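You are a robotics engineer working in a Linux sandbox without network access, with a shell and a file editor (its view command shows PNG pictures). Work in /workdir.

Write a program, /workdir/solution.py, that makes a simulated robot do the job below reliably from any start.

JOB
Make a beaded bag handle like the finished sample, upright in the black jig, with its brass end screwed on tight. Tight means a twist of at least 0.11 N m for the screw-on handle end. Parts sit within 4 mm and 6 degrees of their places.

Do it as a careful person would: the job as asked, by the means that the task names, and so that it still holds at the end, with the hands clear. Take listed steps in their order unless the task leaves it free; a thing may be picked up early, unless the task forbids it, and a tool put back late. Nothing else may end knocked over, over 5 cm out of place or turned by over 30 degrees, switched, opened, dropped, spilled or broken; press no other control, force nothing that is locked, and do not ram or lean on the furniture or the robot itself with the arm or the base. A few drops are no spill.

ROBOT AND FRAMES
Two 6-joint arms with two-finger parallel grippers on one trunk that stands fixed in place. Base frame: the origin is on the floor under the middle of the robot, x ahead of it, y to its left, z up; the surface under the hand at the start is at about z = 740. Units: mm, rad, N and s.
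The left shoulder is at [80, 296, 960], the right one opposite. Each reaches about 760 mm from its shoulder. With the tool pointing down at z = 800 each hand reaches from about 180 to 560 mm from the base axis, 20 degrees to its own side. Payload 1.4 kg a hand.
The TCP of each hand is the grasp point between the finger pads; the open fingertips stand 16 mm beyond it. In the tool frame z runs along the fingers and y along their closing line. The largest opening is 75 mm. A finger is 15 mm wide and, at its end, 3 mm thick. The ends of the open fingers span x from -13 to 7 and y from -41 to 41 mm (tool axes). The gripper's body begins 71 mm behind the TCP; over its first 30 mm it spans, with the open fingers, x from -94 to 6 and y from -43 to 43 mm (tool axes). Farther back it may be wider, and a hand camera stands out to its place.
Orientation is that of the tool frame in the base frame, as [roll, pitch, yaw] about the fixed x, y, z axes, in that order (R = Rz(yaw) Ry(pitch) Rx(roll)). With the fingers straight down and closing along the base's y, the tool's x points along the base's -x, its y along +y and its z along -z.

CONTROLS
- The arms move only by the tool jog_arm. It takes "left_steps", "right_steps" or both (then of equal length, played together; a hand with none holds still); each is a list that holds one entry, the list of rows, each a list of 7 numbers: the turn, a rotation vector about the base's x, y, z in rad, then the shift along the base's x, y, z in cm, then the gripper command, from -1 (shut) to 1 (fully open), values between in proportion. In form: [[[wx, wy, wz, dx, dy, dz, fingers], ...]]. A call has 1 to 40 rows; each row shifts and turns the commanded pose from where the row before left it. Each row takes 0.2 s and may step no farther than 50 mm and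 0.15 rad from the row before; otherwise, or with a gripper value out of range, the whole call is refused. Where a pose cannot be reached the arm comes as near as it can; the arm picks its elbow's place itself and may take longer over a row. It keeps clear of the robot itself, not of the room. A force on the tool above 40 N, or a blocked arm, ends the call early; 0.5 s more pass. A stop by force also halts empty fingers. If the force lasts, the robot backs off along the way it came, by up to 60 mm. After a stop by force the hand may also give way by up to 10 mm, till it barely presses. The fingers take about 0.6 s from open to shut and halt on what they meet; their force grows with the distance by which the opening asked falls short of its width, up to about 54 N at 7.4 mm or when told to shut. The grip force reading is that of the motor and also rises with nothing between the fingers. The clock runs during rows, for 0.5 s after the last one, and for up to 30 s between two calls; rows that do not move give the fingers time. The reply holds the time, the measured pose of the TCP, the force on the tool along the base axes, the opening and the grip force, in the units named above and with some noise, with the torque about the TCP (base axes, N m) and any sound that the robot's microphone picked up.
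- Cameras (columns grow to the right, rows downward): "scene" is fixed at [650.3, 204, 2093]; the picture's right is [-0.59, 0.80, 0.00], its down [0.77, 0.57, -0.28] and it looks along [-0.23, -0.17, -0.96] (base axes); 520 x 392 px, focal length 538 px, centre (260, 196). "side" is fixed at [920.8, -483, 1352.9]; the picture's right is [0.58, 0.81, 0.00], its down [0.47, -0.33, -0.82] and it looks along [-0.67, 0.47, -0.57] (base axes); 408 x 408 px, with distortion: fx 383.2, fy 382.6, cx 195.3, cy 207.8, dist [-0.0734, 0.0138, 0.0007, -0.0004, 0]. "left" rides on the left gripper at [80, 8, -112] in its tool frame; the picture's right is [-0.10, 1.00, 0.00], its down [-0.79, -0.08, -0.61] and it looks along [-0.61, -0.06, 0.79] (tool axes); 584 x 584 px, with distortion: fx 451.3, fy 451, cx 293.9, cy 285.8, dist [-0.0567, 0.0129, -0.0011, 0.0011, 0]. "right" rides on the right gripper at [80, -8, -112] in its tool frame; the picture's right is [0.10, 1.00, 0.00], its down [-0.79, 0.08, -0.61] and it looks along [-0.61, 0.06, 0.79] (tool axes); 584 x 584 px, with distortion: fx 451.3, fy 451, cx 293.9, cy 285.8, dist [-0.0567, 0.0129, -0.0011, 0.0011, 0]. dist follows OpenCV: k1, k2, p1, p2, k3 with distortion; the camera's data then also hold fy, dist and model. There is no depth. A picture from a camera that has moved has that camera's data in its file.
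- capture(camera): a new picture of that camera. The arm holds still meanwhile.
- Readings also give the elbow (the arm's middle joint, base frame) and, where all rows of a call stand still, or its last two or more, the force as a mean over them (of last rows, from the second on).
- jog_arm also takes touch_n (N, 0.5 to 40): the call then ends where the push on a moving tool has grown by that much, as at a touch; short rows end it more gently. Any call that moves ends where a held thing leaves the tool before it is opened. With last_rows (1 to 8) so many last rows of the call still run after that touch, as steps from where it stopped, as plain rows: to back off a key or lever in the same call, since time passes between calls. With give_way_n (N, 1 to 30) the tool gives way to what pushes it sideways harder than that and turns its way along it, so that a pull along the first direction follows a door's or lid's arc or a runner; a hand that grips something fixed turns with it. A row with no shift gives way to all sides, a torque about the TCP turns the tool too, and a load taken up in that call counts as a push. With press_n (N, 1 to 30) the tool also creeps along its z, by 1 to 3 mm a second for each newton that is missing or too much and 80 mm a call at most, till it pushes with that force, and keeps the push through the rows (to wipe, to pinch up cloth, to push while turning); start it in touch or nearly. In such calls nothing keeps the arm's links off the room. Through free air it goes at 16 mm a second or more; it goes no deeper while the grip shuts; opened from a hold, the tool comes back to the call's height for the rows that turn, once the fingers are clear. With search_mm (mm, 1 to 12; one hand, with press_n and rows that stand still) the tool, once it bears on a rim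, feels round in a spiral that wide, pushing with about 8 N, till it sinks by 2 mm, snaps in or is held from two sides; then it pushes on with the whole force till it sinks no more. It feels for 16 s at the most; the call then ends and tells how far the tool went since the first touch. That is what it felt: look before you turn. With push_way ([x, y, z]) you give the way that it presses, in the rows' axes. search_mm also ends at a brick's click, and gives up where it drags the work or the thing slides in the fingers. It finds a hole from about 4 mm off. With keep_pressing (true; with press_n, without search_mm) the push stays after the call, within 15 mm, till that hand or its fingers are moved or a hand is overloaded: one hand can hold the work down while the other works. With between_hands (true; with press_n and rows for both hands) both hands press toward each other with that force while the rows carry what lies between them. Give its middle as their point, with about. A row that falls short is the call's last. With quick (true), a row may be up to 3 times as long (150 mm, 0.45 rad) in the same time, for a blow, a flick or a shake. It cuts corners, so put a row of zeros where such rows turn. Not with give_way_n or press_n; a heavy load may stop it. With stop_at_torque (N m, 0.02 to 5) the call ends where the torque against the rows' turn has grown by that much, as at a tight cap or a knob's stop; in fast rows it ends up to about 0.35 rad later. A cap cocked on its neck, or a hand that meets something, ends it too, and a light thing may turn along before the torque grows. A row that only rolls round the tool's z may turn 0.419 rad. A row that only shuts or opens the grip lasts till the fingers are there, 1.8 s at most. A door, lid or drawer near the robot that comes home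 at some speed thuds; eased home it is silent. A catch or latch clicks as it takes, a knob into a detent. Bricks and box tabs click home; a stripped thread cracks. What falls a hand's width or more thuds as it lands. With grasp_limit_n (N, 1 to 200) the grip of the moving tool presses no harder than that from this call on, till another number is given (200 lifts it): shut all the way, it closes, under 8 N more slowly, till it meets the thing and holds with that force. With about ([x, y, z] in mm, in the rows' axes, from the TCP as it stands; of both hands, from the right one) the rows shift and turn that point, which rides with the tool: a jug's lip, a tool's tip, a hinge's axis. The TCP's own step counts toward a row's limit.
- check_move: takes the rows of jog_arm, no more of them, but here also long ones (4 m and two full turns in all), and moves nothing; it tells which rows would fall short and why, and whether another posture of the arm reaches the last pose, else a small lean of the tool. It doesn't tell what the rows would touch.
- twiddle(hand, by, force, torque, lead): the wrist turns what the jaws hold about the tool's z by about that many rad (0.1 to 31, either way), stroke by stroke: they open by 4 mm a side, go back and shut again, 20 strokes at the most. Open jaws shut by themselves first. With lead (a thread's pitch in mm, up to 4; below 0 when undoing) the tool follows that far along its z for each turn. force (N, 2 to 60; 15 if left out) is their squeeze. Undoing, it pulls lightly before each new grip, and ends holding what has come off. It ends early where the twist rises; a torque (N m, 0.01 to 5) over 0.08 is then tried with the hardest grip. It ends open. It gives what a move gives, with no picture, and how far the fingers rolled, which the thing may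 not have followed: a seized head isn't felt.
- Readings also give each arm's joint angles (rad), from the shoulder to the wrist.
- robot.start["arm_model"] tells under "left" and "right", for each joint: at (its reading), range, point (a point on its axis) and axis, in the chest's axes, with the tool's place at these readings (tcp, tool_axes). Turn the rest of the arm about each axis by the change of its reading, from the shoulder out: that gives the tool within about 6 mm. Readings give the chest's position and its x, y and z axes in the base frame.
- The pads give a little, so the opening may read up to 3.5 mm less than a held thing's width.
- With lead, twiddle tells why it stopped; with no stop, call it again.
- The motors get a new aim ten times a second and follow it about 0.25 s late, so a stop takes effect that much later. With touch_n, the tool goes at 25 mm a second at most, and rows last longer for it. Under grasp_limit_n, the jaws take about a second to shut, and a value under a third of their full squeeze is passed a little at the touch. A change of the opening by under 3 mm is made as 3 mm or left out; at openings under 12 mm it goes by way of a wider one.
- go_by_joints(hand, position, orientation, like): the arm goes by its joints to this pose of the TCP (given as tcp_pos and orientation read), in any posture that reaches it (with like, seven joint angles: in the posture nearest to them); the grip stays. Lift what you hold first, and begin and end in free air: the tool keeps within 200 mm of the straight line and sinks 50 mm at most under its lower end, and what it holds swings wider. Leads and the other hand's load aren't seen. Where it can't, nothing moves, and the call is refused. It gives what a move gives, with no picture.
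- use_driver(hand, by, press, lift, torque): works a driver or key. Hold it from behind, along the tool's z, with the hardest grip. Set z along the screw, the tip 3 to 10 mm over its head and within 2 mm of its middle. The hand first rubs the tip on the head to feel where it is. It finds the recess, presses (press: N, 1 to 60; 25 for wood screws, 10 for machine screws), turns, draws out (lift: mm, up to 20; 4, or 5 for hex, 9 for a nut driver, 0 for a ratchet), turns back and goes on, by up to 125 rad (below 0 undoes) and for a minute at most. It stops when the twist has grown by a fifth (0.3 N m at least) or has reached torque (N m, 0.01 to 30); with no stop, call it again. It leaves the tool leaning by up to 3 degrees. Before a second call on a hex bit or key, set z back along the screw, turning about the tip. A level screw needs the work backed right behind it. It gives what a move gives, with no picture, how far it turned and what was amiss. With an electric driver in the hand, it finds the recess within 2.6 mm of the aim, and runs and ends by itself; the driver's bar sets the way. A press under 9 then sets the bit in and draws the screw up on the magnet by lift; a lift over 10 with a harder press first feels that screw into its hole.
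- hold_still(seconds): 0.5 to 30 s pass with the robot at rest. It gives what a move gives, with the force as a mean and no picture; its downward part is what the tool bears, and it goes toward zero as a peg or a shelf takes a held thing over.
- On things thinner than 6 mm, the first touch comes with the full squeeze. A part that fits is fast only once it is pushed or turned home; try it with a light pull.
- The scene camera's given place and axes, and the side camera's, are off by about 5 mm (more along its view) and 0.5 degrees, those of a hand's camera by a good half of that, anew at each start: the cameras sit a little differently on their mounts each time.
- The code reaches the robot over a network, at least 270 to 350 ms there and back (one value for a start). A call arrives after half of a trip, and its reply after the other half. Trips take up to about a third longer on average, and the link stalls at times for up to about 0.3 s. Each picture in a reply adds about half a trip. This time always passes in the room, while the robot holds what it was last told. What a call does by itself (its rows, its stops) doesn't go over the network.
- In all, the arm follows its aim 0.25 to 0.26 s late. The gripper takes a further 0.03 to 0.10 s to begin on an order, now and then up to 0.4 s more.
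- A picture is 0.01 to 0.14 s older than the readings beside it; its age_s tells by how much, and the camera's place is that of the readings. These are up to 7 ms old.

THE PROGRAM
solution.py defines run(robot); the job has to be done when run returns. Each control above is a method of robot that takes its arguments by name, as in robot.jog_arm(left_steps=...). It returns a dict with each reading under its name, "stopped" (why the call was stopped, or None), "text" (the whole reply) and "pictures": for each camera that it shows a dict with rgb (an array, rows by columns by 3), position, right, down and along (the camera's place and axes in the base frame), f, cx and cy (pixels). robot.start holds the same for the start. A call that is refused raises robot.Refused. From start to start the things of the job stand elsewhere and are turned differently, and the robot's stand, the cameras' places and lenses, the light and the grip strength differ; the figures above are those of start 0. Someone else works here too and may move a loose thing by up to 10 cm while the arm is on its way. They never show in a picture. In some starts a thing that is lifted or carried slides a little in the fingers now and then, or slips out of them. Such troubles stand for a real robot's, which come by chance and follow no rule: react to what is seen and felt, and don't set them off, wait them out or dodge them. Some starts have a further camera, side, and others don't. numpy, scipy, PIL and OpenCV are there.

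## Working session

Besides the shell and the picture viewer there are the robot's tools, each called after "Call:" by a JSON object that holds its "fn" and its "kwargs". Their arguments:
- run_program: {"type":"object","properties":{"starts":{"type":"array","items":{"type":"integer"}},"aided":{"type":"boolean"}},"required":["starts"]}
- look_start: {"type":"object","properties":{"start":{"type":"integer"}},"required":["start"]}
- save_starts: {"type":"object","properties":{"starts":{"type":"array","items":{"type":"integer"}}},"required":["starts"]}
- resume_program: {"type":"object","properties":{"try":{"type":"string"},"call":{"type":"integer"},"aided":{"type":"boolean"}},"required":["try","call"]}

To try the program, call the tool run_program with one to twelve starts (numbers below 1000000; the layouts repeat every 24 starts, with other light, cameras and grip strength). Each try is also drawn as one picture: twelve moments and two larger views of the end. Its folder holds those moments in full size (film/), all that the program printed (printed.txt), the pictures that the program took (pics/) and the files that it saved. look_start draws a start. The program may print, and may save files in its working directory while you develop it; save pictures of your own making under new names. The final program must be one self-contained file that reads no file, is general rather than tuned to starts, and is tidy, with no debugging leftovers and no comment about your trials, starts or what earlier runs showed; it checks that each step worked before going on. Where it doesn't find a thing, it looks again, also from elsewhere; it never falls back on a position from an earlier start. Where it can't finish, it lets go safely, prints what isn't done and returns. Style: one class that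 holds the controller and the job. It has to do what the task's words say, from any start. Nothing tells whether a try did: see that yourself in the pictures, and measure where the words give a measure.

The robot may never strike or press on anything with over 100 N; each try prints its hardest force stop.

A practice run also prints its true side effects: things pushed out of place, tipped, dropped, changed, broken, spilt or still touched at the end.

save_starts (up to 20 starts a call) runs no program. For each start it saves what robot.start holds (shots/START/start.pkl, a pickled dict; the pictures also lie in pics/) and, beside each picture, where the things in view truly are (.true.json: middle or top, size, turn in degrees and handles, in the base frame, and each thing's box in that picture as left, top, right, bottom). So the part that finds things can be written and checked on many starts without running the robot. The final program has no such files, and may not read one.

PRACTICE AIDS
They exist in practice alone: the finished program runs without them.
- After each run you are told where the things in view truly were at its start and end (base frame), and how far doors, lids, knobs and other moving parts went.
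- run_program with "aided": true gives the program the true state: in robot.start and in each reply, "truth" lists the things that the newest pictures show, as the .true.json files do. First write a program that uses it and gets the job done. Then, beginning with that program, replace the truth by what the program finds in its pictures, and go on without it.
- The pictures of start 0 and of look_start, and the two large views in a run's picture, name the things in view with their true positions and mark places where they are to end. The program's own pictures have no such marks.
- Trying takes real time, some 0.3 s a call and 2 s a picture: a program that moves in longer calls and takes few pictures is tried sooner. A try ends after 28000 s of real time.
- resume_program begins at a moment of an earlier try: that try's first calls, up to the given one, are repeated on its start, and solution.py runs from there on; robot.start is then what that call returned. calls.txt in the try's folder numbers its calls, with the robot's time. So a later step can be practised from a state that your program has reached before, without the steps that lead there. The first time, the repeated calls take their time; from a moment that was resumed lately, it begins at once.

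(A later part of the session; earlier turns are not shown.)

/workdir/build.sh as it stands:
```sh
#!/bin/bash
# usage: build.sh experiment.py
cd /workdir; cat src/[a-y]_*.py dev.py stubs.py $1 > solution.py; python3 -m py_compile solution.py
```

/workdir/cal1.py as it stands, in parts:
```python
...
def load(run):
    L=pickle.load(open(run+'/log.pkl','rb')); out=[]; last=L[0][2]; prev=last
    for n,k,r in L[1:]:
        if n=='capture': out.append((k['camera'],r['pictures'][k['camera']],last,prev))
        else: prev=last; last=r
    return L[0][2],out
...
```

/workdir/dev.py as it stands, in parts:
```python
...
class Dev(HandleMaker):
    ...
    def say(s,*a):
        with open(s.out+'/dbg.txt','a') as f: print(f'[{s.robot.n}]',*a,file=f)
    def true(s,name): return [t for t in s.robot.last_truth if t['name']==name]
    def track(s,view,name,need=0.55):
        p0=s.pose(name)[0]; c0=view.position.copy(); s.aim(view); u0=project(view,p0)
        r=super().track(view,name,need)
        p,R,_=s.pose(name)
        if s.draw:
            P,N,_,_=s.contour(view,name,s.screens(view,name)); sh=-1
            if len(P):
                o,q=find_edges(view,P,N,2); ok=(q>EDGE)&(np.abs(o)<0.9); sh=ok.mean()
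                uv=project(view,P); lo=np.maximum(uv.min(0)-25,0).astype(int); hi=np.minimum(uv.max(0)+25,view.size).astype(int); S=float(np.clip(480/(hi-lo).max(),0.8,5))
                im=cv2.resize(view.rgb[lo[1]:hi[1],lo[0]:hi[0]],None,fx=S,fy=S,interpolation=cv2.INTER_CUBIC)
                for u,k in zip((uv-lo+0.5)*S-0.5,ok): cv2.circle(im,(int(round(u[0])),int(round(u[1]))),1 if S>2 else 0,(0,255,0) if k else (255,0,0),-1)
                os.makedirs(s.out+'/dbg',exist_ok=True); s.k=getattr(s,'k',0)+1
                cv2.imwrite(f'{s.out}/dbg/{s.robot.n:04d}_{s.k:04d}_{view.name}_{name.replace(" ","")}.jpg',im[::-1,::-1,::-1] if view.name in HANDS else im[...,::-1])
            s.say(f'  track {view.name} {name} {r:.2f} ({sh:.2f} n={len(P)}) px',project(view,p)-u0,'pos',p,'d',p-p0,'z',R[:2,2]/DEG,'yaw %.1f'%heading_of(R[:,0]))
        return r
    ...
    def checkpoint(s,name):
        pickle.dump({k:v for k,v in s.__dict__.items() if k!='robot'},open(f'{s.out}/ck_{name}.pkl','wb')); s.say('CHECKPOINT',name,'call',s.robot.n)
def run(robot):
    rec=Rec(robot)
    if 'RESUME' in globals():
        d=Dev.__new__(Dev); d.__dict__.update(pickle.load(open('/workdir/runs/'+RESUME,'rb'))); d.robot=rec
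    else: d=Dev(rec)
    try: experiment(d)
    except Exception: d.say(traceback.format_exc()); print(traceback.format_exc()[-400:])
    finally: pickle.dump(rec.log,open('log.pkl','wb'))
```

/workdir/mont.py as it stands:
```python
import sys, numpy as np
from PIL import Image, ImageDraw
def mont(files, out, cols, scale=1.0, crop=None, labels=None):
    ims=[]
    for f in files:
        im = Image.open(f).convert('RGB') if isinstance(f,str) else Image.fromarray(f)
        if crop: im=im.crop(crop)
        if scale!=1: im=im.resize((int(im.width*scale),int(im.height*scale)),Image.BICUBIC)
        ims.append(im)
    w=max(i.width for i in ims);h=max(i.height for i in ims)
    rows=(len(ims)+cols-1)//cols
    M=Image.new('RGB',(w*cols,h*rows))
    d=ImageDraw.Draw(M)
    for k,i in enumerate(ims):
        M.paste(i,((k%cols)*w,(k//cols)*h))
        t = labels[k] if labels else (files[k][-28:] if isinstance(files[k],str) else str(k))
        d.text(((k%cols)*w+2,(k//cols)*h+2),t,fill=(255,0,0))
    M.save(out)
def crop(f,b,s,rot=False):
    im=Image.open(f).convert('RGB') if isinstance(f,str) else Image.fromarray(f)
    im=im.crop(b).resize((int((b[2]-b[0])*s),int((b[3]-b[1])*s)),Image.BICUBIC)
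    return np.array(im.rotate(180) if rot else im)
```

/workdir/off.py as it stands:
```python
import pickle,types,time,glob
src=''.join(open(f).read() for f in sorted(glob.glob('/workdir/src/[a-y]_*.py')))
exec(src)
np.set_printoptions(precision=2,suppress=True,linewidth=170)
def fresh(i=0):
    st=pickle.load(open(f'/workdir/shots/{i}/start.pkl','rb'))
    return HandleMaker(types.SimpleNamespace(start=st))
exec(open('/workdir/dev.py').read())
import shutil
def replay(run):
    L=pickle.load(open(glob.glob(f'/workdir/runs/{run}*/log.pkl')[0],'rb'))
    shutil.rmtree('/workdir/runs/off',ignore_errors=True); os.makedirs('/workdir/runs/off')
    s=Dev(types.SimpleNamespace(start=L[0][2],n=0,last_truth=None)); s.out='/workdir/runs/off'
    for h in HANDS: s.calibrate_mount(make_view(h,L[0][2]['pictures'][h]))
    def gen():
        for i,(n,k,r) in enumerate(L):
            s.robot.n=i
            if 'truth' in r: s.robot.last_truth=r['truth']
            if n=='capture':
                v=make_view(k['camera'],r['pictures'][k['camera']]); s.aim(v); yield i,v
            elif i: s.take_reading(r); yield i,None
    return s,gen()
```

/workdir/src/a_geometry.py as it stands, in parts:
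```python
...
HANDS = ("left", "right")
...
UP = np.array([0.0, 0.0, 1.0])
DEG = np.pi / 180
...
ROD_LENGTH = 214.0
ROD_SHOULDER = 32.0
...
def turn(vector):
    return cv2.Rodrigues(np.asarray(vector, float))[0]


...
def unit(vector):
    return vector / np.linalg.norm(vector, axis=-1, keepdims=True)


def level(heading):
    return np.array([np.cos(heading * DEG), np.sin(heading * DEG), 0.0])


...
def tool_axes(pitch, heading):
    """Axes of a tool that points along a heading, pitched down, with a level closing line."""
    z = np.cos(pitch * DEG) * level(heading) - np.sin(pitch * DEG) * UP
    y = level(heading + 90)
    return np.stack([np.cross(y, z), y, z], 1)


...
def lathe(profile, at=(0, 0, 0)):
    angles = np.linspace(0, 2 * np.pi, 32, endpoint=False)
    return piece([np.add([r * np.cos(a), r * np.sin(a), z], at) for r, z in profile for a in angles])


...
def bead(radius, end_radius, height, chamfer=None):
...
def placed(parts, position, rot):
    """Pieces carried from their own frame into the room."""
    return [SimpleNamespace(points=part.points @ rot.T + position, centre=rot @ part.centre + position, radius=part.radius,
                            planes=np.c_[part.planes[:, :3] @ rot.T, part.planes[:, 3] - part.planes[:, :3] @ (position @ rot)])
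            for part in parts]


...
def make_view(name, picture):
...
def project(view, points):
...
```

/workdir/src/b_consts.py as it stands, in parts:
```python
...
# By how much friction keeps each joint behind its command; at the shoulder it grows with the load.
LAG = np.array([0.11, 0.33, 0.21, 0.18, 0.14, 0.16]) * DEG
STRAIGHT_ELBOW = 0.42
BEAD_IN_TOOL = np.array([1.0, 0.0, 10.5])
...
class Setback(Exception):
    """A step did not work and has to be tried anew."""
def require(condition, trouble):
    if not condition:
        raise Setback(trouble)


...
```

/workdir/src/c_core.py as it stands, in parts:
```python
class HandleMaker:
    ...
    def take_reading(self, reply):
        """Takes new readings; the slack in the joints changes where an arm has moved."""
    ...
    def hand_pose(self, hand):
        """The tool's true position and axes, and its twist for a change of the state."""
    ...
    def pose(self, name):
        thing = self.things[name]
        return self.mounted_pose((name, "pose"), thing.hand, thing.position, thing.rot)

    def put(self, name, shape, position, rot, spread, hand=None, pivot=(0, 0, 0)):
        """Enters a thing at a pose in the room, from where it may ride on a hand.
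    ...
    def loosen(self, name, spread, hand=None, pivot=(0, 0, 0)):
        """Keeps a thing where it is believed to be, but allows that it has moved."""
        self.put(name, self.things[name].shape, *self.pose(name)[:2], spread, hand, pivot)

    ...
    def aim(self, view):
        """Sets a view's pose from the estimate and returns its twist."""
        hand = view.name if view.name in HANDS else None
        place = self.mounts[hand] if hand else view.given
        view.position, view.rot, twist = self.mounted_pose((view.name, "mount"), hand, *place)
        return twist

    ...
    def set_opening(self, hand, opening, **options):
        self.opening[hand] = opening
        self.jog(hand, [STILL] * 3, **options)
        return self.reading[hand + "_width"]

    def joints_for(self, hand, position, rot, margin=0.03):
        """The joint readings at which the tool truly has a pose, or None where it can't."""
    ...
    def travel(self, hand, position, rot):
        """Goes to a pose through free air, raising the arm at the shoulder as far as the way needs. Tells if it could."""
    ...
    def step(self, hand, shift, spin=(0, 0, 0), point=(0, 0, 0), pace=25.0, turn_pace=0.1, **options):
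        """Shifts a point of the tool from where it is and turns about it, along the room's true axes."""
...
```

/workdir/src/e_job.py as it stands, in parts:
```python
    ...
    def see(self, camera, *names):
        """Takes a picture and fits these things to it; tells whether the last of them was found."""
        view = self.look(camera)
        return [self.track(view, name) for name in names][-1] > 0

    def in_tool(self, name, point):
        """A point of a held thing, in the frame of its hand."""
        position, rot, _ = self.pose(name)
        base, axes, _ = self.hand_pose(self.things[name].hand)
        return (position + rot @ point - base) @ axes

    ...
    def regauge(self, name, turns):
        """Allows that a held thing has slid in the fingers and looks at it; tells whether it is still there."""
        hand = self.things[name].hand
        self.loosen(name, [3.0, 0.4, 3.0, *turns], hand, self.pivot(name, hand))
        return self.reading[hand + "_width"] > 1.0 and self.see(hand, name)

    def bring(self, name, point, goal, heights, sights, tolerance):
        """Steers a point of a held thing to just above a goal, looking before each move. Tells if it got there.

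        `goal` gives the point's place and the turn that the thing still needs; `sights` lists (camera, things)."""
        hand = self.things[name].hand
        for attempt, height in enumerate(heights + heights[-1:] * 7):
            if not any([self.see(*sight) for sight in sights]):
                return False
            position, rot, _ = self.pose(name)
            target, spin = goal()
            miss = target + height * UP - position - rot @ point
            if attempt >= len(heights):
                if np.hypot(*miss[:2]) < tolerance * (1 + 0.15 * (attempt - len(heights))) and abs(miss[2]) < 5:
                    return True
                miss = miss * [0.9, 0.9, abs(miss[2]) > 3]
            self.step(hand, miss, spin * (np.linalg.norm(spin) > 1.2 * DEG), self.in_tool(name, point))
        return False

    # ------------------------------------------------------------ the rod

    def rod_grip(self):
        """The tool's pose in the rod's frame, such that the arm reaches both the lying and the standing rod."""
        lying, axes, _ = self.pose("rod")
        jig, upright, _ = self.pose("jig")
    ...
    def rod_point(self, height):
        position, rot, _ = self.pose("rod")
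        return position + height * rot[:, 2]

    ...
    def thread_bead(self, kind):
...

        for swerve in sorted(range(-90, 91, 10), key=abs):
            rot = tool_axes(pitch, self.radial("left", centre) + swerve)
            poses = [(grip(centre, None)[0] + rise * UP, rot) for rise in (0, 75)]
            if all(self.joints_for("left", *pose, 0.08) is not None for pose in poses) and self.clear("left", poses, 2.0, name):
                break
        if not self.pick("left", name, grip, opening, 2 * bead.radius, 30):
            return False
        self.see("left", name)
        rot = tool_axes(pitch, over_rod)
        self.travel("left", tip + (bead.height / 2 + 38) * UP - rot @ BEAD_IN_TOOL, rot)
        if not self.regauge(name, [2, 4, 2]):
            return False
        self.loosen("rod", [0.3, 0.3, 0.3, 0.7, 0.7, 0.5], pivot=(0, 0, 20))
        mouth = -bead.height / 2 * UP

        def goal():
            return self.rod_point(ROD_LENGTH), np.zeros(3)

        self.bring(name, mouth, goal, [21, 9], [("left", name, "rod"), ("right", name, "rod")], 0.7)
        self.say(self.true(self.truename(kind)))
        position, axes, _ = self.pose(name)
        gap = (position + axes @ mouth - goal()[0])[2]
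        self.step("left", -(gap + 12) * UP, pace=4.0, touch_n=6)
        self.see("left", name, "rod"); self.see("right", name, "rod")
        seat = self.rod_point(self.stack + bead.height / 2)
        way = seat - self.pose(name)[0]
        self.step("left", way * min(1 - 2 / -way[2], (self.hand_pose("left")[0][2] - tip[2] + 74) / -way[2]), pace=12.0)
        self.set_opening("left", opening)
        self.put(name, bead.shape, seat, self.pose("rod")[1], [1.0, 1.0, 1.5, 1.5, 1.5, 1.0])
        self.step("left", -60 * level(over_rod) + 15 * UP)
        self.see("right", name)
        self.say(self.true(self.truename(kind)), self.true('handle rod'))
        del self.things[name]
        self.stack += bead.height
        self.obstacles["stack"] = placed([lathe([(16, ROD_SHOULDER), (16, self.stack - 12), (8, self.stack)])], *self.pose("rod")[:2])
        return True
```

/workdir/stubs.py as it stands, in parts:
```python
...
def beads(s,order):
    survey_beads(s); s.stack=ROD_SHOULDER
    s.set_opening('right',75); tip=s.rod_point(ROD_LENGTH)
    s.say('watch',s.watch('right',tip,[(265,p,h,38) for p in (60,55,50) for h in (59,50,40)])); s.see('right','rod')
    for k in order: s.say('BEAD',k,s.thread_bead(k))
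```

```bash
cd /workdir && sed -i 's/LAG = np.array(\[0.11, 0.33,/LAG = np.array([0.11, 0.265,/' src/b_consts.py && python3 - <<'E'
p='/workdir/src/e_job.py'; t=open(p).read()
a=t.index('    def bring('); b=t.index('    # ------------------------------------------------------------ the rod')
t=t[:a]+'''    def bring(self, name, point, goal, heights, sights, tolerance):
        """Steers a point of a held thing to just above a goal, looking before each move.

        `goal` gives the point's place and the turn that the thing still needs; `sights` lists (camera, things)."""
        hand = self.things[name].hand
        for attempt, height in enumerate(heights + heights[-1:] * 8):
            require(any([self.see(*sight) for sight in sights]), f"lost sight of the {name}")
            position, rot, _ = self.pose(name)
            target, spin = goal()
            miss = target + height * UP - position - rot @ point
            if attempt >= len(heights):
                if np.hypot(*miss[:2]) < tolerance * (1 + 0.15 * (attempt - len(heights))) and abs(miss[2]) < 4:
                    return
                miss, spin = miss * [0.9, 0.9, abs(miss[2]) > 3], spin * (np.linalg.norm(spin) > 4 * DEG)
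            held, axes = self.in_tool(name, point), self.hand_pose(hand)[1]
            for share in (1, 0.7, 0.4, 0):
                turned = turn(share * spin) @ axes
                if self.joints_for(hand, target + height * UP - turned @ held, turned) is not None:
                    break
            self.step(hand, miss, share * spin * (np.linalg.norm(spin) > 1.2 * DEG), held)
        raise Setback(f"could not line up the {name}")

'''+t[b:]
a=t.index('        self.see("left", name)\n        rot = tool_axes(pitch, over_rod)')
t=t[:a]+'''        self.see("left", name)
        rot = tool_axes(pitch, over_rod)
        require(self.travel("left", tip + (bead.height / 2 + 38) * UP - rot @ BEAD_IN_TOOL, rot), "no way to the rod")
        require(self.regauge(name, [2, 5, 2]), "lost")
        self.loosen("rod", [0.3, 0.3, 0.3, 0.7, 0.7, 0.5], pivot=(0, 0, 20))
        mouth = -bead.height / 2 * UP

        def goal():
            return self.rod_point(ROD_LENGTH), np.cross(self.pose(name)[1][:, 2], self.pose("rod")[1][:, 2])

        sights = [("left", name, "rod"), ("right", name, "rod")]
        self.bring(name, mouth, goal, [21, 8], sights, 0.7)
        self.tell(name, self.truename(kind))
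        position, axes, _ = self.pose(name)
        gap = (position + axes @ mouth - goal()[0])[2]
        self.step("left", -(gap + 12) * UP, pace=4.0, touch_n=6)
        for sight in sights:
            self.see(*sight)
        self.tell(name, self.truename(kind))
        seat = self.rod_point(self.stack + bead.height / 2)
        way = seat - self.pose(name)[0]
        self.step("left", way * min(1 - 2 / -way[2], (self.hand_pose("left")[0][2] - tip[2] + 74) / -way[2]), pace=12.0)
        self.set_opening("left", opening)
        self.put(name, bead.shape, seat, self.pose("rod")[1], [1.0, 1.0, 1.5, 1.5, 1.5, 1.0])
        self.step("left", -60 * level(over_rod) + 15 * UP)
        self.see("right", name)
        self.tell(name, self.truename(kind))
        del self.things[name]
        self.stack += bead.height
        self.obstacles["stack"] = placed([lathe([(16, ROD_SHOULDER), (16, self.stack - 12), (8, self.stack)])], *self.pose("rod")[:2])
        return True
'''
open(p,'w').write(t)
p='/workdir/dev.py'; t=open(p).read()
t=t.replace("    def track(s,view","""    def tell(s,name,tn):
        p,R,_=s.pose(name); T=s.true(tn)
        if T:
            t=min(T,key=lambda t:np.linalg.norm(p-t['centre'])); r=s.true('handle rod')
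            s.say('TELL',name,'est',p,'tilt %.0f'%(np.arccos(abs(R[2,2]))/DEG),'true',t['centre'],t['tilt'],t['yaw'],'| tip est',s.rod_point(ROD_LENGTH) if 'rod' in s.things else '',r and (r[0]['centre'],r[0]['tilt']))
    def track(s,view""")
t=t.replace("d.robot=rec\n","d.robot=rec; d.__dict__.setdefault('lag',{h:np.zeros(6) for h in HANDS})\n")
open(p,'w').write(t)
p='/workdir/stubs.py'; t=open(p).read()
t=t.replace("[(265,p,h,38) for p in (60,55,50) for h in (59,50,40)]","[(330,p,h,40) for p in (52,47,42) for h in (58,50,40)]")
open(p,'w').write(t)
E
cat > x6.py <<'E'
RESUME='012_start9/ck_rod.pkl'
def experiment(s):
    beads(s,['brown','teal','white','pink','orange','pink','white','teal','brown']); s.checkpoint('beads')
E
./build.sh x6.py
```

```text
(no output)
```

Call:
{"fn": "resume_program", "kwargs": {"try": "012_start9", "call": 62, "aided": true}}

```text
start 9: the program ran to its end; ended at 522 s after 295 calls; force stops 0; side effects: none; picture: runs/015_start9/film.png
truly, at the start (base frame, mm): handle rod middle [380.0, -251.0, 766.0], turned -159.0 degrees; small round bead middle [515.0, 281.0, 759.0], turned -59.0 degrees; drum bead middle [407.0, 344.0, 757.0], turned -59.0 degrees; round bead middle [595.0, 264.0, 760.0], turned -59.0 degrees; barrel bead middle [492.0, 203.0, 760.0], turned -59.0 degrees; large round bead middle [538.0, 359.0, 763.0], turned -59.0 degrees; barrel bead middle [459.0, 375.0, 760.0], turned -59.0 degrees; round bead middle [436.0, 297.0, 760.0], turned -59.0 degrees; drum bead middle [543.0, 234.0, 757.0], turned -59.0 degrees; small round bead middle [510.0, 406.0, 759.0], turned -59.0 degrees; screw-on handle end middle [509.0, -168.0, 759.0], turned -82.0 degrees; rod rest middle [377.0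, -244.0, 755.0], turned -69.0 degrees; bicone bead middle [487.0, 328.0, 760.0], turned -59.0 degrees; disc bead middle [464.0, 250.0, 755.0], turned -59.0 degrees; bead board middle [501.0, 304.0, 748.0], turned -59.0 degrees
truly, at the end (base frame, mm): handle rod middle [550.0, 0.0, 859.0], turned 90.0 degrees; small round bead middle [759.0, -161.0, 749.0], turned -128.0 degrees; drum bead middle [550.0, 0.0, 791.0], turned -98.0 degrees; round bead middle [550.0, 0.0, 809.0], turned -71.0 degrees; barrel bead middle [550.0, 0.0, 829.0], turned -87.0 degrees; large round bead middle [550.0, -1.0, 851.0], turned -106.0 degrees; barrel bead middle [550.0, 0.0, 874.0], turned -101.0 degrees; round bead middle [550.0, 0.0, 894.0], turned -101.0 degrees; drum bead middle [550.0, 0.0, 912.0], turned -89.0 degrees; small round bead middle [550.0, 0.0, 928.0], turned -101.0 degrees; screw-on handle end middle [509.0, -168.0, 759.0], turned -82.0 degrees; rod rest middle [376.0, -244.0, 755.0], turned -68.0 degrees; disc bead middle [464.0, 250.0, 755.0], turned -59.0 degrees; bead board middle [501.0, 304.0, 748.0], turned -59.0 degrees; bicone bead middle [487.0, 328.0, 760.0], turned -59.0 degrees; sample handle middle [810.0, -130.0, 874.0], turned -90.0 degrees
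```

```bash
cd /workdir && grep -E "TELL|BEAD|heard|touch|Error|Setback" runs/015_start9/dbg.txt | cut -c1-200 | head -60; sed -n '/^\[1[6-9]\]/,/BEAD brown/p' runs/015_start9/dbg.txt | cut -c1-190 | head -50
```

```text
[32] TELL brown 0 est [546.97  -3.23 981.52] tilt 1 true [553.0, -2.0, 980.0] 6 -99.0 | tip est [547.09  -3.35 965.97] ([550.0, 0.0, 859.0], 0)
[33] jog left n=9 [ -0.5    0.32 -20.07] -> [547.48  -3.81 984.85] pitch 38.9 head -32.2 F [-0.4, 0.5, -0.6] T [-0.03, -0.03, 0.01] w 18.5 26.8 {'touch_n': 6} stopped in row 6 (left hand): the force o
[35] TELL brown 0 est [552.06  -6.72 977.86] tilt 2 true [559.0, -6.0, 977.0] 8 -99.0 | tip est [547.15  -3.37 965.97] ([550.0, 0.0, 859.0], 0)
[37] jog left n=3 [0. 0. 0.] -> [542.76  -1.21 894.16] pitch 39.4 head -32.3 F [-1.6, 1.1, -0.3] T [0.0, -0.03, 0.0] w 36.4 0.1   heard=thud
[39] TELL brown 0 est [547.38  -2.84 792.97] tilt 0 true [759.0, -161.0, 749.0] 180 -128.0 | tip est [547.15  -3.37 965.97] ([550.0, 0.0, 859.0], 0)
[39] BEAD brown True
[65] TELL teal 2 est [546.89  -2.75 982.69] tilt 1 true [550.0, -1.0, 982.0] 0 -99.0 | tip est [546.89  -2.18 966.09] ([550.0, 0.0, 859.0], 0)
[66] jog left n=10 [ -0.5    0.32 -15.11] -> [538.09   3.08 986.48] pitch 47.6 head -32.0 F [0.5, -1.1, 0.4] T [0.02, 0.05, 0.02] w 21.3 25.4 {'touch_n': 6} stopped in row 3 (left hand): the force on 
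[68] TELL teal 2 est [547.32  -2.91 975.32] tilt 1 true [550.0, -1.0, 974.0] 1 -99.0 | tip est [546.91  -2.19 966.11] ([550.0, 0.0, 859.0], 0)
[70] jog left n=3 [0. 0. 0.] -> [538.11   4.05 889.82] pitch 47.7 head -32.0 F [1.3, -0.4, 0.8] T [-0.01, 0.01, 0.03] w 40.3 0.0   heard=thud
[72] TELL teal 2 est [547.13  -2.57 809.61] tilt 0 true [550.0, 1.0, 791.0] 0 -98.0 | tip est [546.91  -2.19 966.11] ([550.0, 0.0, 859.0], 0)
[72] BEAD teal True
[96] TELL white 4 est [546.43  -1.93 985.49] tilt 1 true [549.0, 0.0, 984.0] 1 -86.0 | tip est [547.04  -2.03 966.19] ([550.0, 0.0, 859.0], 0)
[97] jog left n=10 [  0.06  -0.04 -22.15] -> [539.53   2.28 971.57] pitch 45.7 head -31.3 F [1.5, -0.5, -0.7] T [-0.02, 0.04, 0.01] w 22.7 28.7 {'touch_n': 6} 
[99] TELL white 4 est [545.57  -1.67 962.35] tilt 1 true [548.0, 1.0, 962.0] 1 -86.0 | tip est [546.97  -2.13 966.23] ([549.0, 0.0, 859.0], 0)
[103] TELL white 4 est [547.01  -2.46 827.23] tilt 0 true [550.0, 1.0, 809.0] 0 -72.0 | tip est [546.97  -2.13 966.23] ([550.0, 0.0, 859.0], 0)
[103] BEAD white True
[126] TELL pink 6 est [546.23  -2.21 984.41] tilt 1 true [550.0, 0.0, 983.0] 0 -77.0 | tip est [546.51  -1.87 966.51] ([550.0, 0.0, 859.0], 0)
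[127] jog left n=9 [  0.08  -0.05 -20.03] -> [541.76  -0.05 990.67] pitch 47.2 head -31.4 F [-1.1, 0.5, -1.0] T [0.0, 0.03, 0.03] w 21.0 29.4 {'touch_n': 6} stopped in row 3 (left hand): the force on 
[129] TELL pink 6 est [546.48  -2.72 981.74] tilt 1 true [550.0, -1.0, 981.0] 0 -77.0 | tip est [546.52  -1.84 966.52] ([550.0, 0.0, 859.0], 0)
[133] TELL pink 6 est [546.7   -2.27 847.52] tilt 0 true [549.0, 1.0, 829.0] 0 -88.0 | tip est [546.52  -1.84 966.52] ([550.0, 0.0, 859.0], 0)
[133] BEAD pink True
[164] TELL orange 8 est [545.5   -1.65 987.81] tilt 0 true [549.0, 0.0, 987.0] 5 -98.0 | tip est [546.23  -1.48 966.47] ([550.0, 0.0, 859.0], 0)
[165] jog left n=10 [  0.02  -0.01 -20.02] -> [540.38   1.54 978.74] pitch 41.4 head -31.5 F [0.5, -0.5, -0.1] T [0.0, 0.05, -0.03] w 26.9 29.8 {'touch_n': 6} 
[167] TELL orange 8 est [545.81  -1.69 971.46] tilt 0 true [550.0, 0.0, 970.0] 5 -98.0 | tip est [546.26  -1.51 966.46] ([550.0, 0.0, 859.0], 0)
[171] TELL orange 8 est [546.58  -2.04 869.96] tilt 0 true [549.0, -1.0, 852.0] 0 -105.0 | tip est [546.26  -1.51 966.46] ([550.0, 0.0, 859.0], 0)
[171] BEAD orange True
[197] TELL pink 7 est [545.25  -1.6  985.8 ] tilt 0 true [550.0, -1.0, 985.0] 0 -100.0 | tip est [545.51  -1.14 966.75] ([550.0, 0.0, 859.0], 0)
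[198] jog left n=10 [  0.1   -0.06 -21.23] -> [539.65   1.58 991.72] pitch 48.8 head -31.1 F [-0.8, 0.4, -0.2] T [-0.01, -0.02, 0.02] w 19.6 28.0 {'touch_n': 6} stopped in row 4 (left hand): the force
[200] TELL pink 7 est [545.62  -2.55 983.27] tilt 0 true [550.0, -2.0, 982.0] 0 -100.0 | tip est [545.5   -1.03 966.75] ([550.0, 0.0, 859.0], 0)
[204] TELL pink 7 est [546.    -1.69 892.76] tilt 1 true [550.0, -1.0, 874.0] 0 -100.0 | tip est [545.5   -1.03 966.75] ([550.0, 0.0, 859.0], 0)
[204] BEAD pink True
[227] TELL white 5 est [546.02  -0.89 985.7 ] tilt 0 true [550.0, 0.0, 984.0] 0 -90.0 | tip est [545.72  -1.14 966.62] ([550.0, 0.0, 859.0], 0)
[228] jog left n=10 [  0.05  -0.03 -21.27] -> [538.99   3.49 995.02] pitch 49.2 head -31.3 F [0.0, -0.4, -0.3] T [0.01, 0.06, -0.01] w 22.1 28.4 {'touch_n': 6} stopped in row 3 (left hand): the force 
[230] TELL white 5 est [545.32  -1.02 985.94] tilt 0 true [550.0, 0.0, 985.0] 0 -90.0 | tip est [545.73  -1.06 966.61] ([550.0, 0.0, 859.0], 0)
[234] TELL white 5 est [546.06  -1.55 912.62] tilt 1 true [550.0, -1.0, 894.0] 0 -101.0 | tip est [545.73  -1.06 966.61] ([550.0, 0.0, 859.0], 0)
[234] BEAD white True
[258] TELL teal 3 est [544.88  -1.06 982.61] tilt 1 true [549.0, 0.0, 981.0] 1 -84.0 | tip est [545.61  -1.1  966.61] ([550.0, 0.0, 859.0], 0)
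[259] jog left n=10 [  0.06  -0.03 -20.9 ] -> [541.43   1.4  989.33] pitch 47.0 head -32.3 F [0.9, -1.0, -0.2] T [0.02, 0.01, 0.02] w 22.7 28.5 {'touch_n': 6} stopped in row 3 (left hand): the force o
[261] TELL teal 3 est [545.14  -1.22 979.33] tilt 1 true [549.0, 0.0, 978.0] 1 -84.0 | tip est [545.61  -1.12 966.59] ([550.0, 0.0, 859.0], 0)
[265] TELL teal 3 est [545.86  -1.46 930.09] tilt 1 true [550.0, 0.0, 912.0] 0 -88.0 | tip est [545.61  -1.12 966.59] ([550.0, 0.0, 859.0], 0)
[265] BEAD teal True
[288] TELL brown 1 est [544.81  -0.55 981.62] tilt 1 true [550.0, 0.0, 980.0] 9 -98.0 | tip est [545.12  -1.26 966.62] ([550.0, 0.0, 859.0], 0)
[289] jog left n=9 [ -0.22   0.14 -17.49] -> [541.78   1.19 990.42] pitch 40.4 head -32.0 F [0.9, 0.4, -0.1] T [-0.01, -0.01, 0.0] w 18.2 26.7 {'touch_n': 6} stopped in row 4 (left hand): the force on
[291] TELL brown 1 est [544.73  -0.43 980.15] tilt 1 true [550.0, 0.0, 979.0] 9 -98.0 | tip est [545.09  -1.31 966.62] ([550.0, 0.0, 859.0], 0)
[295] TELL brown 1 est [545.28  -1.48 946.62] tilt 1 true [550.0, 0.0, 928.0] 0 -101.0 | tip est [545.09  -1.31 966.62] ([550.0, 0.0, 859.0], 0)
[295] BEAD brown True
[16] jog left n=3 [0. 0. 0.] -> [508.11 279.16 766.77] pitch 47.0 head -2.7 F [-0.3, 0.6, 0.0] T [-0.01, 0.01, -0.02] w 18.5 27.4 {'grasp_limit_n': 30} 
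[17] jog left n=7 [ 3.67 -0.23 19.97] -> [509.79 279.24 782.2 ] pitch 46.9 head -2.7 F [-0.9, 0.7, -0.1] T [-0.02, -0.02, -0.02] w 18.5 27.1  
[18] jog left n=7 [-0.    0.   59.93] -> [509.53 279.22 842.42] pitch 46.9 head -2.7 F [0.5, 0.3, -1.3] T [0.03, -0.04, 0.0] w 18.5 26.9  
[19]   track left brown 0 0.98 (0.98 n=42) px [-3.13 -0.24] pos [515.25 278.96 834.81] d [-1.11 -0.87  0.1 ] z [ 2.14 -0.22] yaw 0.1
[20] jog left n=15 [  32.9  -284.09  173.87] -> [ 541.99    0.61 1019.46] pitch 47.0 head -31.9 F [-1.3, 1.3, -0.5] T [0.0, -0.03, -0.05] w 18.5 27.6  
[21]   track left brown 0 1.00 (1.00 n=42) px [-0.04 -0.  ] pos [ 546.03   -1.92 1012.1 ] d [-0.8   0.56  0.25] z [ 5.28 -3.06] yaw -29.2
[22]   track left brown 0 1.00 (1.00 n=42) px [ 0.02 -0.01] pos [ 546.02   -1.9  1012.1 ] d [-0.01  0.02  0.  ] z [ 5.35 -3.2 ] yaw -29.3
[22]   track left rod 0.78 (0.80 n=79) px [ 0.76 -4.98] pos [547.5   -2.76 751.94] d [ 0.08  0.04 -0.06] z [-0.2  -0.08] yaw 0.3
[23]   track right brown 0 0.00 (0.14 n=7) px [0. 0.] pos [ 545.91   -2.15 1013.34] d [0. 0. 0.] z [ 5.24 -3.08] yaw -29.3
[23]   track right rod 0.80 (0.79 n=161) px [1.45 0.07] pos [547.4   -2.71 751.96] d [-0.1   0.06  0.01] z [-0.06 -0.17] yaw 0.3
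[24] jog left n=6 [ -0.48   1.09 -10.77] -> [ 542.91    0.62 1003.46] pitch 40.9 head -32.1 F [2.2, -1.8, 0.9] T [-0.01, -0.02, 0.0] w 18.5 27.2  
[25]   track left brown 0 1.00 (1.00 n=42) px [ 0.01 -0.  ] pos [547.59  -2.21 996.65] d [-0.02  0.02  0.  ] z [-0.2  -0.77] yaw -29.7
[25]   track left rod 0.80 (0.80 n=107) px [3.07 0.49] pos [547.42  -2.68 751.96] d [0.02 0.03 0.  ] z [-0.08 -0.2 ] yaw 0.3
[26]   track right brown 0 0.00 (0.17 n=6) px [0. 0.] pos [547.12  -2.75 996.56] d [0. 0. 0.] z [-0.14 -0.7 ] yaw -29.7
[26]   track right rod 0.81 (0.81 n=161) px [-0.62  0.08] pos [547.43  -2.69 751.97] d [ 0.01 -0.01  0.01] z [-0.1  -0.19] yaw 0.3
[27] jog left n=2 [ -0.27  -1.1  -13.72] -> [542.3   -0.08 990.76] pitch 41.1 head -32.2 F [1.2, -0.5, 0.0] T [0.02, 0.03, -0.03] w 18.5 27.0  
[28]   track left brown 0 1.00 (1.00 n=42) px [0.01 0.  ] pos [546.96  -2.93 983.94] d [-0.  0.  0.] z [ 0.02 -0.71] yaw -29.8
[28]   track left rod 0.81 (0.81 n=133) px [-0.52  2.08] pos [547.43  -2.7  751.96] d [ 0.   -0.01 -0.01] z [-0.09 -0.18] yaw 0.3
[29]   track right brown 0 0.00 (0.17 n=6) px [0. 0.] pos [546.81  -2.65 983.85] d [0. 0. 0.] z [ 0.03 -0.75] yaw -29.8
[29]   track right rod 0.83 (0.83 n=161) px [-0.17 -0.01] pos [547.43  -2.71 751.97] d [-0.   -0.01  0.01] z [-0.09 -0.17] yaw 0.3
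[30] jog left n=2 [ 0.91 -1.14 -6.21] -> [542.53  -0.35 988.26] pitch 41.0 head -32.2 F [-0.1, 0.8, 0.0] T [0.02, 0.01, -0.03] w 18.5 27.3  
[31]   track left brown 0 1.00 (1.00 n=42) px [-0.01  0.  ] pos [547.18  -3.19 981.45] d [-0.01  0.01  0.  ] z [-0.05 -0.72] yaw -29.9
[31]   track left rod 0.86 (0.86 n=138) px [0.5  0.38] pos [547.43  -2.71 751.96] d [ 0.   -0.   -0.01] z [-0.09 -0.17] yaw 0.3
[32]   track right brown 0 0.00 (0.17 n=6) px [0. 0.] pos [546.99  -3.23 981.51] d [0. 0. 0.] z [-0.05 -0.71] yaw -30.0
[32]   track right rod 0.83 (0.83 n=161) px [-0.03  0.02] pos [547.43  -2.72 751.97] d [-0. -0.  0.] z [-0.09 -0.17] yaw 0.3
[32] TELL brown 0 est [546.97  -3.23 981.52] tilt 1 true [553.0, -2.0, 980.0] 6 -99.0 | tip est [547.09  -3.35 965.97] ([550.0, 0.0, 859.0], 0)
[33] jog left n=9 [ -0.5    0.32 -20.07] -> [547.48  -3.81 984.85] pitch 38.9 head -32.2 F [-0.4, 0.5, -0.6] T [-0.03, -0.03, 0.01] w 18.5 26.8 {'touch_n': 6} stopped in row 6 (left hand): t
[34]   track left brown 0 1.00 (1.00 n=42) px [0.01 0.01] pos [552.34  -6.78 978.24] d [ 0. -0.  0.] z [-1.87  0.39] yaw -30.1
[34]   track left rod 0.82 (0.80 n=143) px [0.51 3.84] pos [547.43  -2.72 751.97] d [ 0. -0.  0.] z [-0.08 -0.16] yaw 0.3
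[35]   track right brown 0 0.00 (0.00 n=6) px [0. 0.] pos [552.06  -6.71 977.86] d [0. 0. 0.] z [-1.82  0.35] yaw -30.1
[35]   track right rod 0.80 (0.80 n=161) px [-0.38 -0.07] pos [547.43  -2.72 751.97] d [-0.  0. -0.] z [-0.07 -0.17] yaw 0.3
[35] TELL brown 0 est [552.06  -6.72 977.86] tilt 2 true [559.0, -6.0, 977.0] 8 -99.0 | tip est [547.15  -3.37 965.97] ([550.0, 0.0, 859.0], 0)
[36] jog left n=12 [ -4.04   2.35 -92.25] -> [544.1   -1.99 896.05] pitch 38.8 head -32.2 F [1.7, -0.5, 1.7] T [0.03, 0.05, 0.0] w 18.5 27.0  
[37] jog left n=3 [0. 0. 0.] -> [542.76  -1.21 894.16] pitch 39.4 head -32.3 F [-1.6, 1.1, -0.3] T [0.0, -0.03, 0.0] w 36.4 0.1   heard=thud
[38] jog left n=7 [-50.36  31.53  22.17] -> [491.74  31.44 910.71] pitch 39.7 head -32.2 F [0.8, -1.1, -0.6] T [0.04, 0.0, -0.02] w 36.4 0.0  
[39]   track right brown 0 0.00 (0.12 n=25) px [0. 0.] pos [547.38  -2.84 792.97] d [0. 0. 0.] z [-0.07 -0.17] yaw 0.3
[39] TELL brown 0 est [547.38  -2.84 792.97] tilt 0 true [759.0, -161.0, 749.0] 180 -128.0 | tip est [547.15  -3.37 965.97] ([550.0, 0.0, 859.0], 0)
[39] BEAD brown True
```

```bash
cd /workdir && python3 - <<'E'
import pickle,numpy as np,cv2
from mont import *
L=pickle.load(open('runs/015_start9/log.pkl','rb'))
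ims=[]
for i in (31,32,287,288,125,126):
    n,k,r=L[i]; im=r['pictures'][k['camera']]['rgb'][::-1,::-1]
    if k['camera']=='left': c=im[230:440,190:400]
    else: c=im[225:315,245:335]
    ims.append(cv2.resize(c,(460,460),interpolation=cv2.INTER_CUBIC))
mont([ims[i] for i in (0,2,4,1,3,5)],'v/a.png',3)
E
```

```text
(no output)
```

View /workdir/v/a.png

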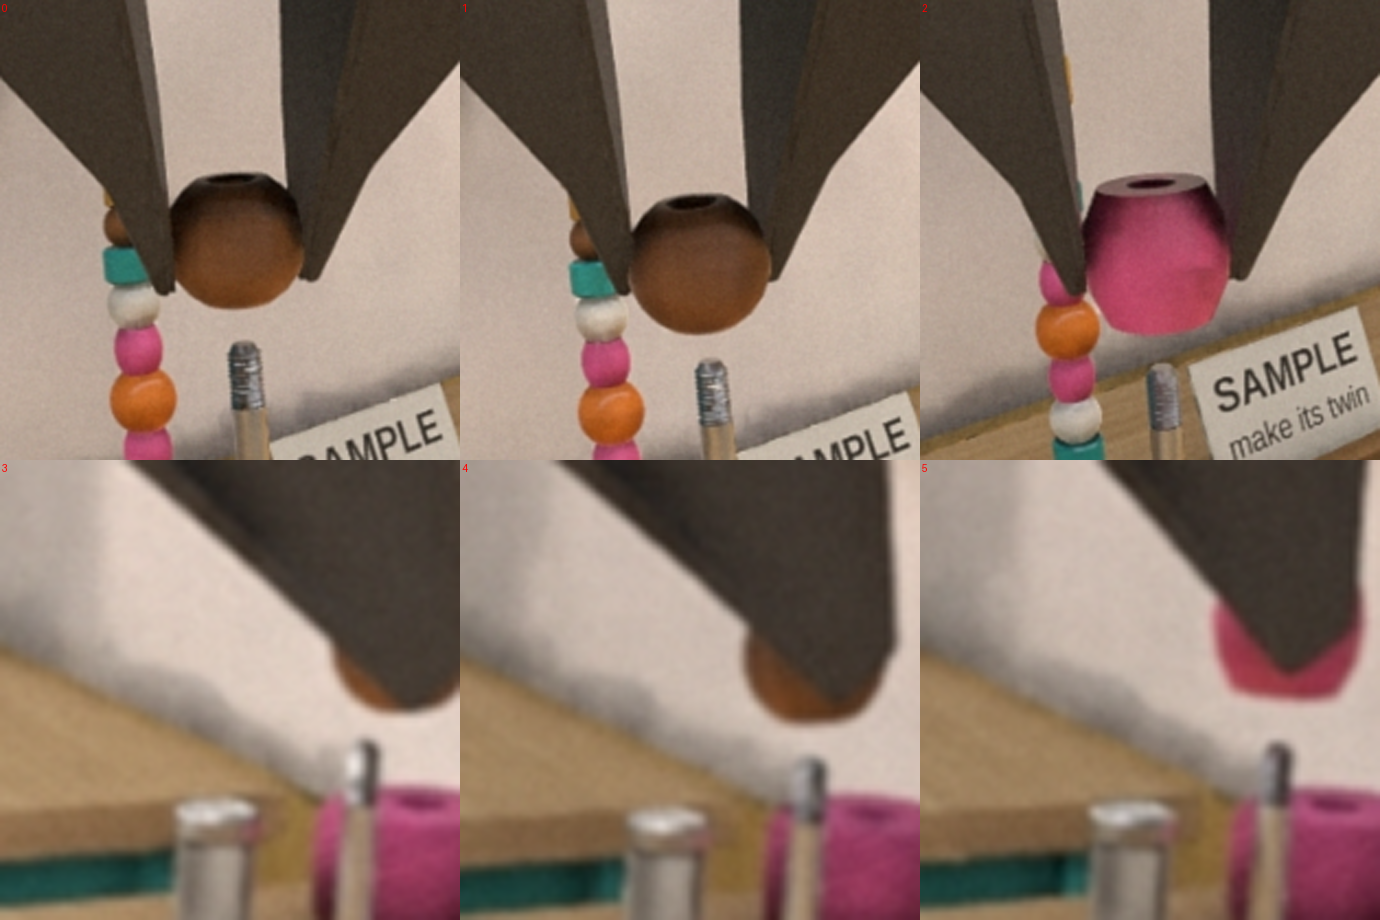

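```bash
cd /workdir && cat > prof.py <<'E'
from off import *
L=pickle.load(open('runs/015_start9/log.pkl','rb'))
d=Dev.__new__(Dev); d.__dict__.update(pickle.load(open('runs/012_start9/ck_rod.pkl','rb'))); d.robot=types.SimpleNamespace(n=0); d.out='/tmp'; d.draw=False
import re
txt=open('runs/015_start9/dbg.txt').read()
T=re.findall(r'\[(\d+)\] TELL (\w+) \d+ est \[(.*?)\] tilt \d+ true \[(.*?)\] (\d+) .*?tip est \[(.*?)\]',txt)
ims=[]
for n,kind,est,true,tilt,tip in T[0::3]:
    n=int(n); est=np.array(est.split(),float); true=np.array(true.split(','),float); tip=np.array(tip.split(),float)
    for j in range(1,n):
        if L[j][0]=='jog_arm': d.take_reading(L[j][2])
    v=make_view('left',L[n-1][2]['pictures']['left']); d.aim(v)
    # rectified crop about the bead at 20 px/mm
    z=unit(est-v.position); x=unit(np.cross(z,UP)); y=np.cross(x,z)
    base,axes,_=d.hand_pose('left'); 
    g=np.arange(-17,17,0.075); P=est+g[None,:,None]*x-g[:,None,None]*y
    im=cv2.remap(v.rgb,*project(v,P).astype('f').transpose(2,0,1),cv2.INTER_CUBIC)
    gray=np.sqrt(im.astype(float)/255)
    for k in range(-15,16,5):
        c=int((k+17)/0.075); im[c,::4]=(0,255,0); im[::4,c]=(0,255,0)
    print(kind,tilt,'dist %.1f'%np.linalg.norm(est-v.position),'elev %.1f'%(np.arcsin(-z[2])/DEG),'depth err %.1f'%(((true-[550,0,0])-(est-[*tip[:2],0]))@z))
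    ims.append(im)
from mont import mont
mont([ims[i] for i in (0,1,2,3,4,5)],'v/a.png',3)
E
python3 prof.py
```

```text
brown 6 dist 142.6 elev 8.4 depth err 4.0
teal 0 dist 150.3 elev 15.2 depth err 0.4
white 1 dist 146.7 elev 13.6 depth err 0.1
pink 0 dist 147.0 elev 15.6 depth err 0.4
orange 5 dist 145.2 elev 9.5 depth err -0.2
pink 0 dist 148.1 elev 16.9 depth err 0.7
white 0 dist 146.9 elev 17.0 depth err 0.4
teal 1 dist 143.8 elev 16.1 depth err 0.3
brown 9 dist 142.5 elev 9.2 depth err 0.9
```

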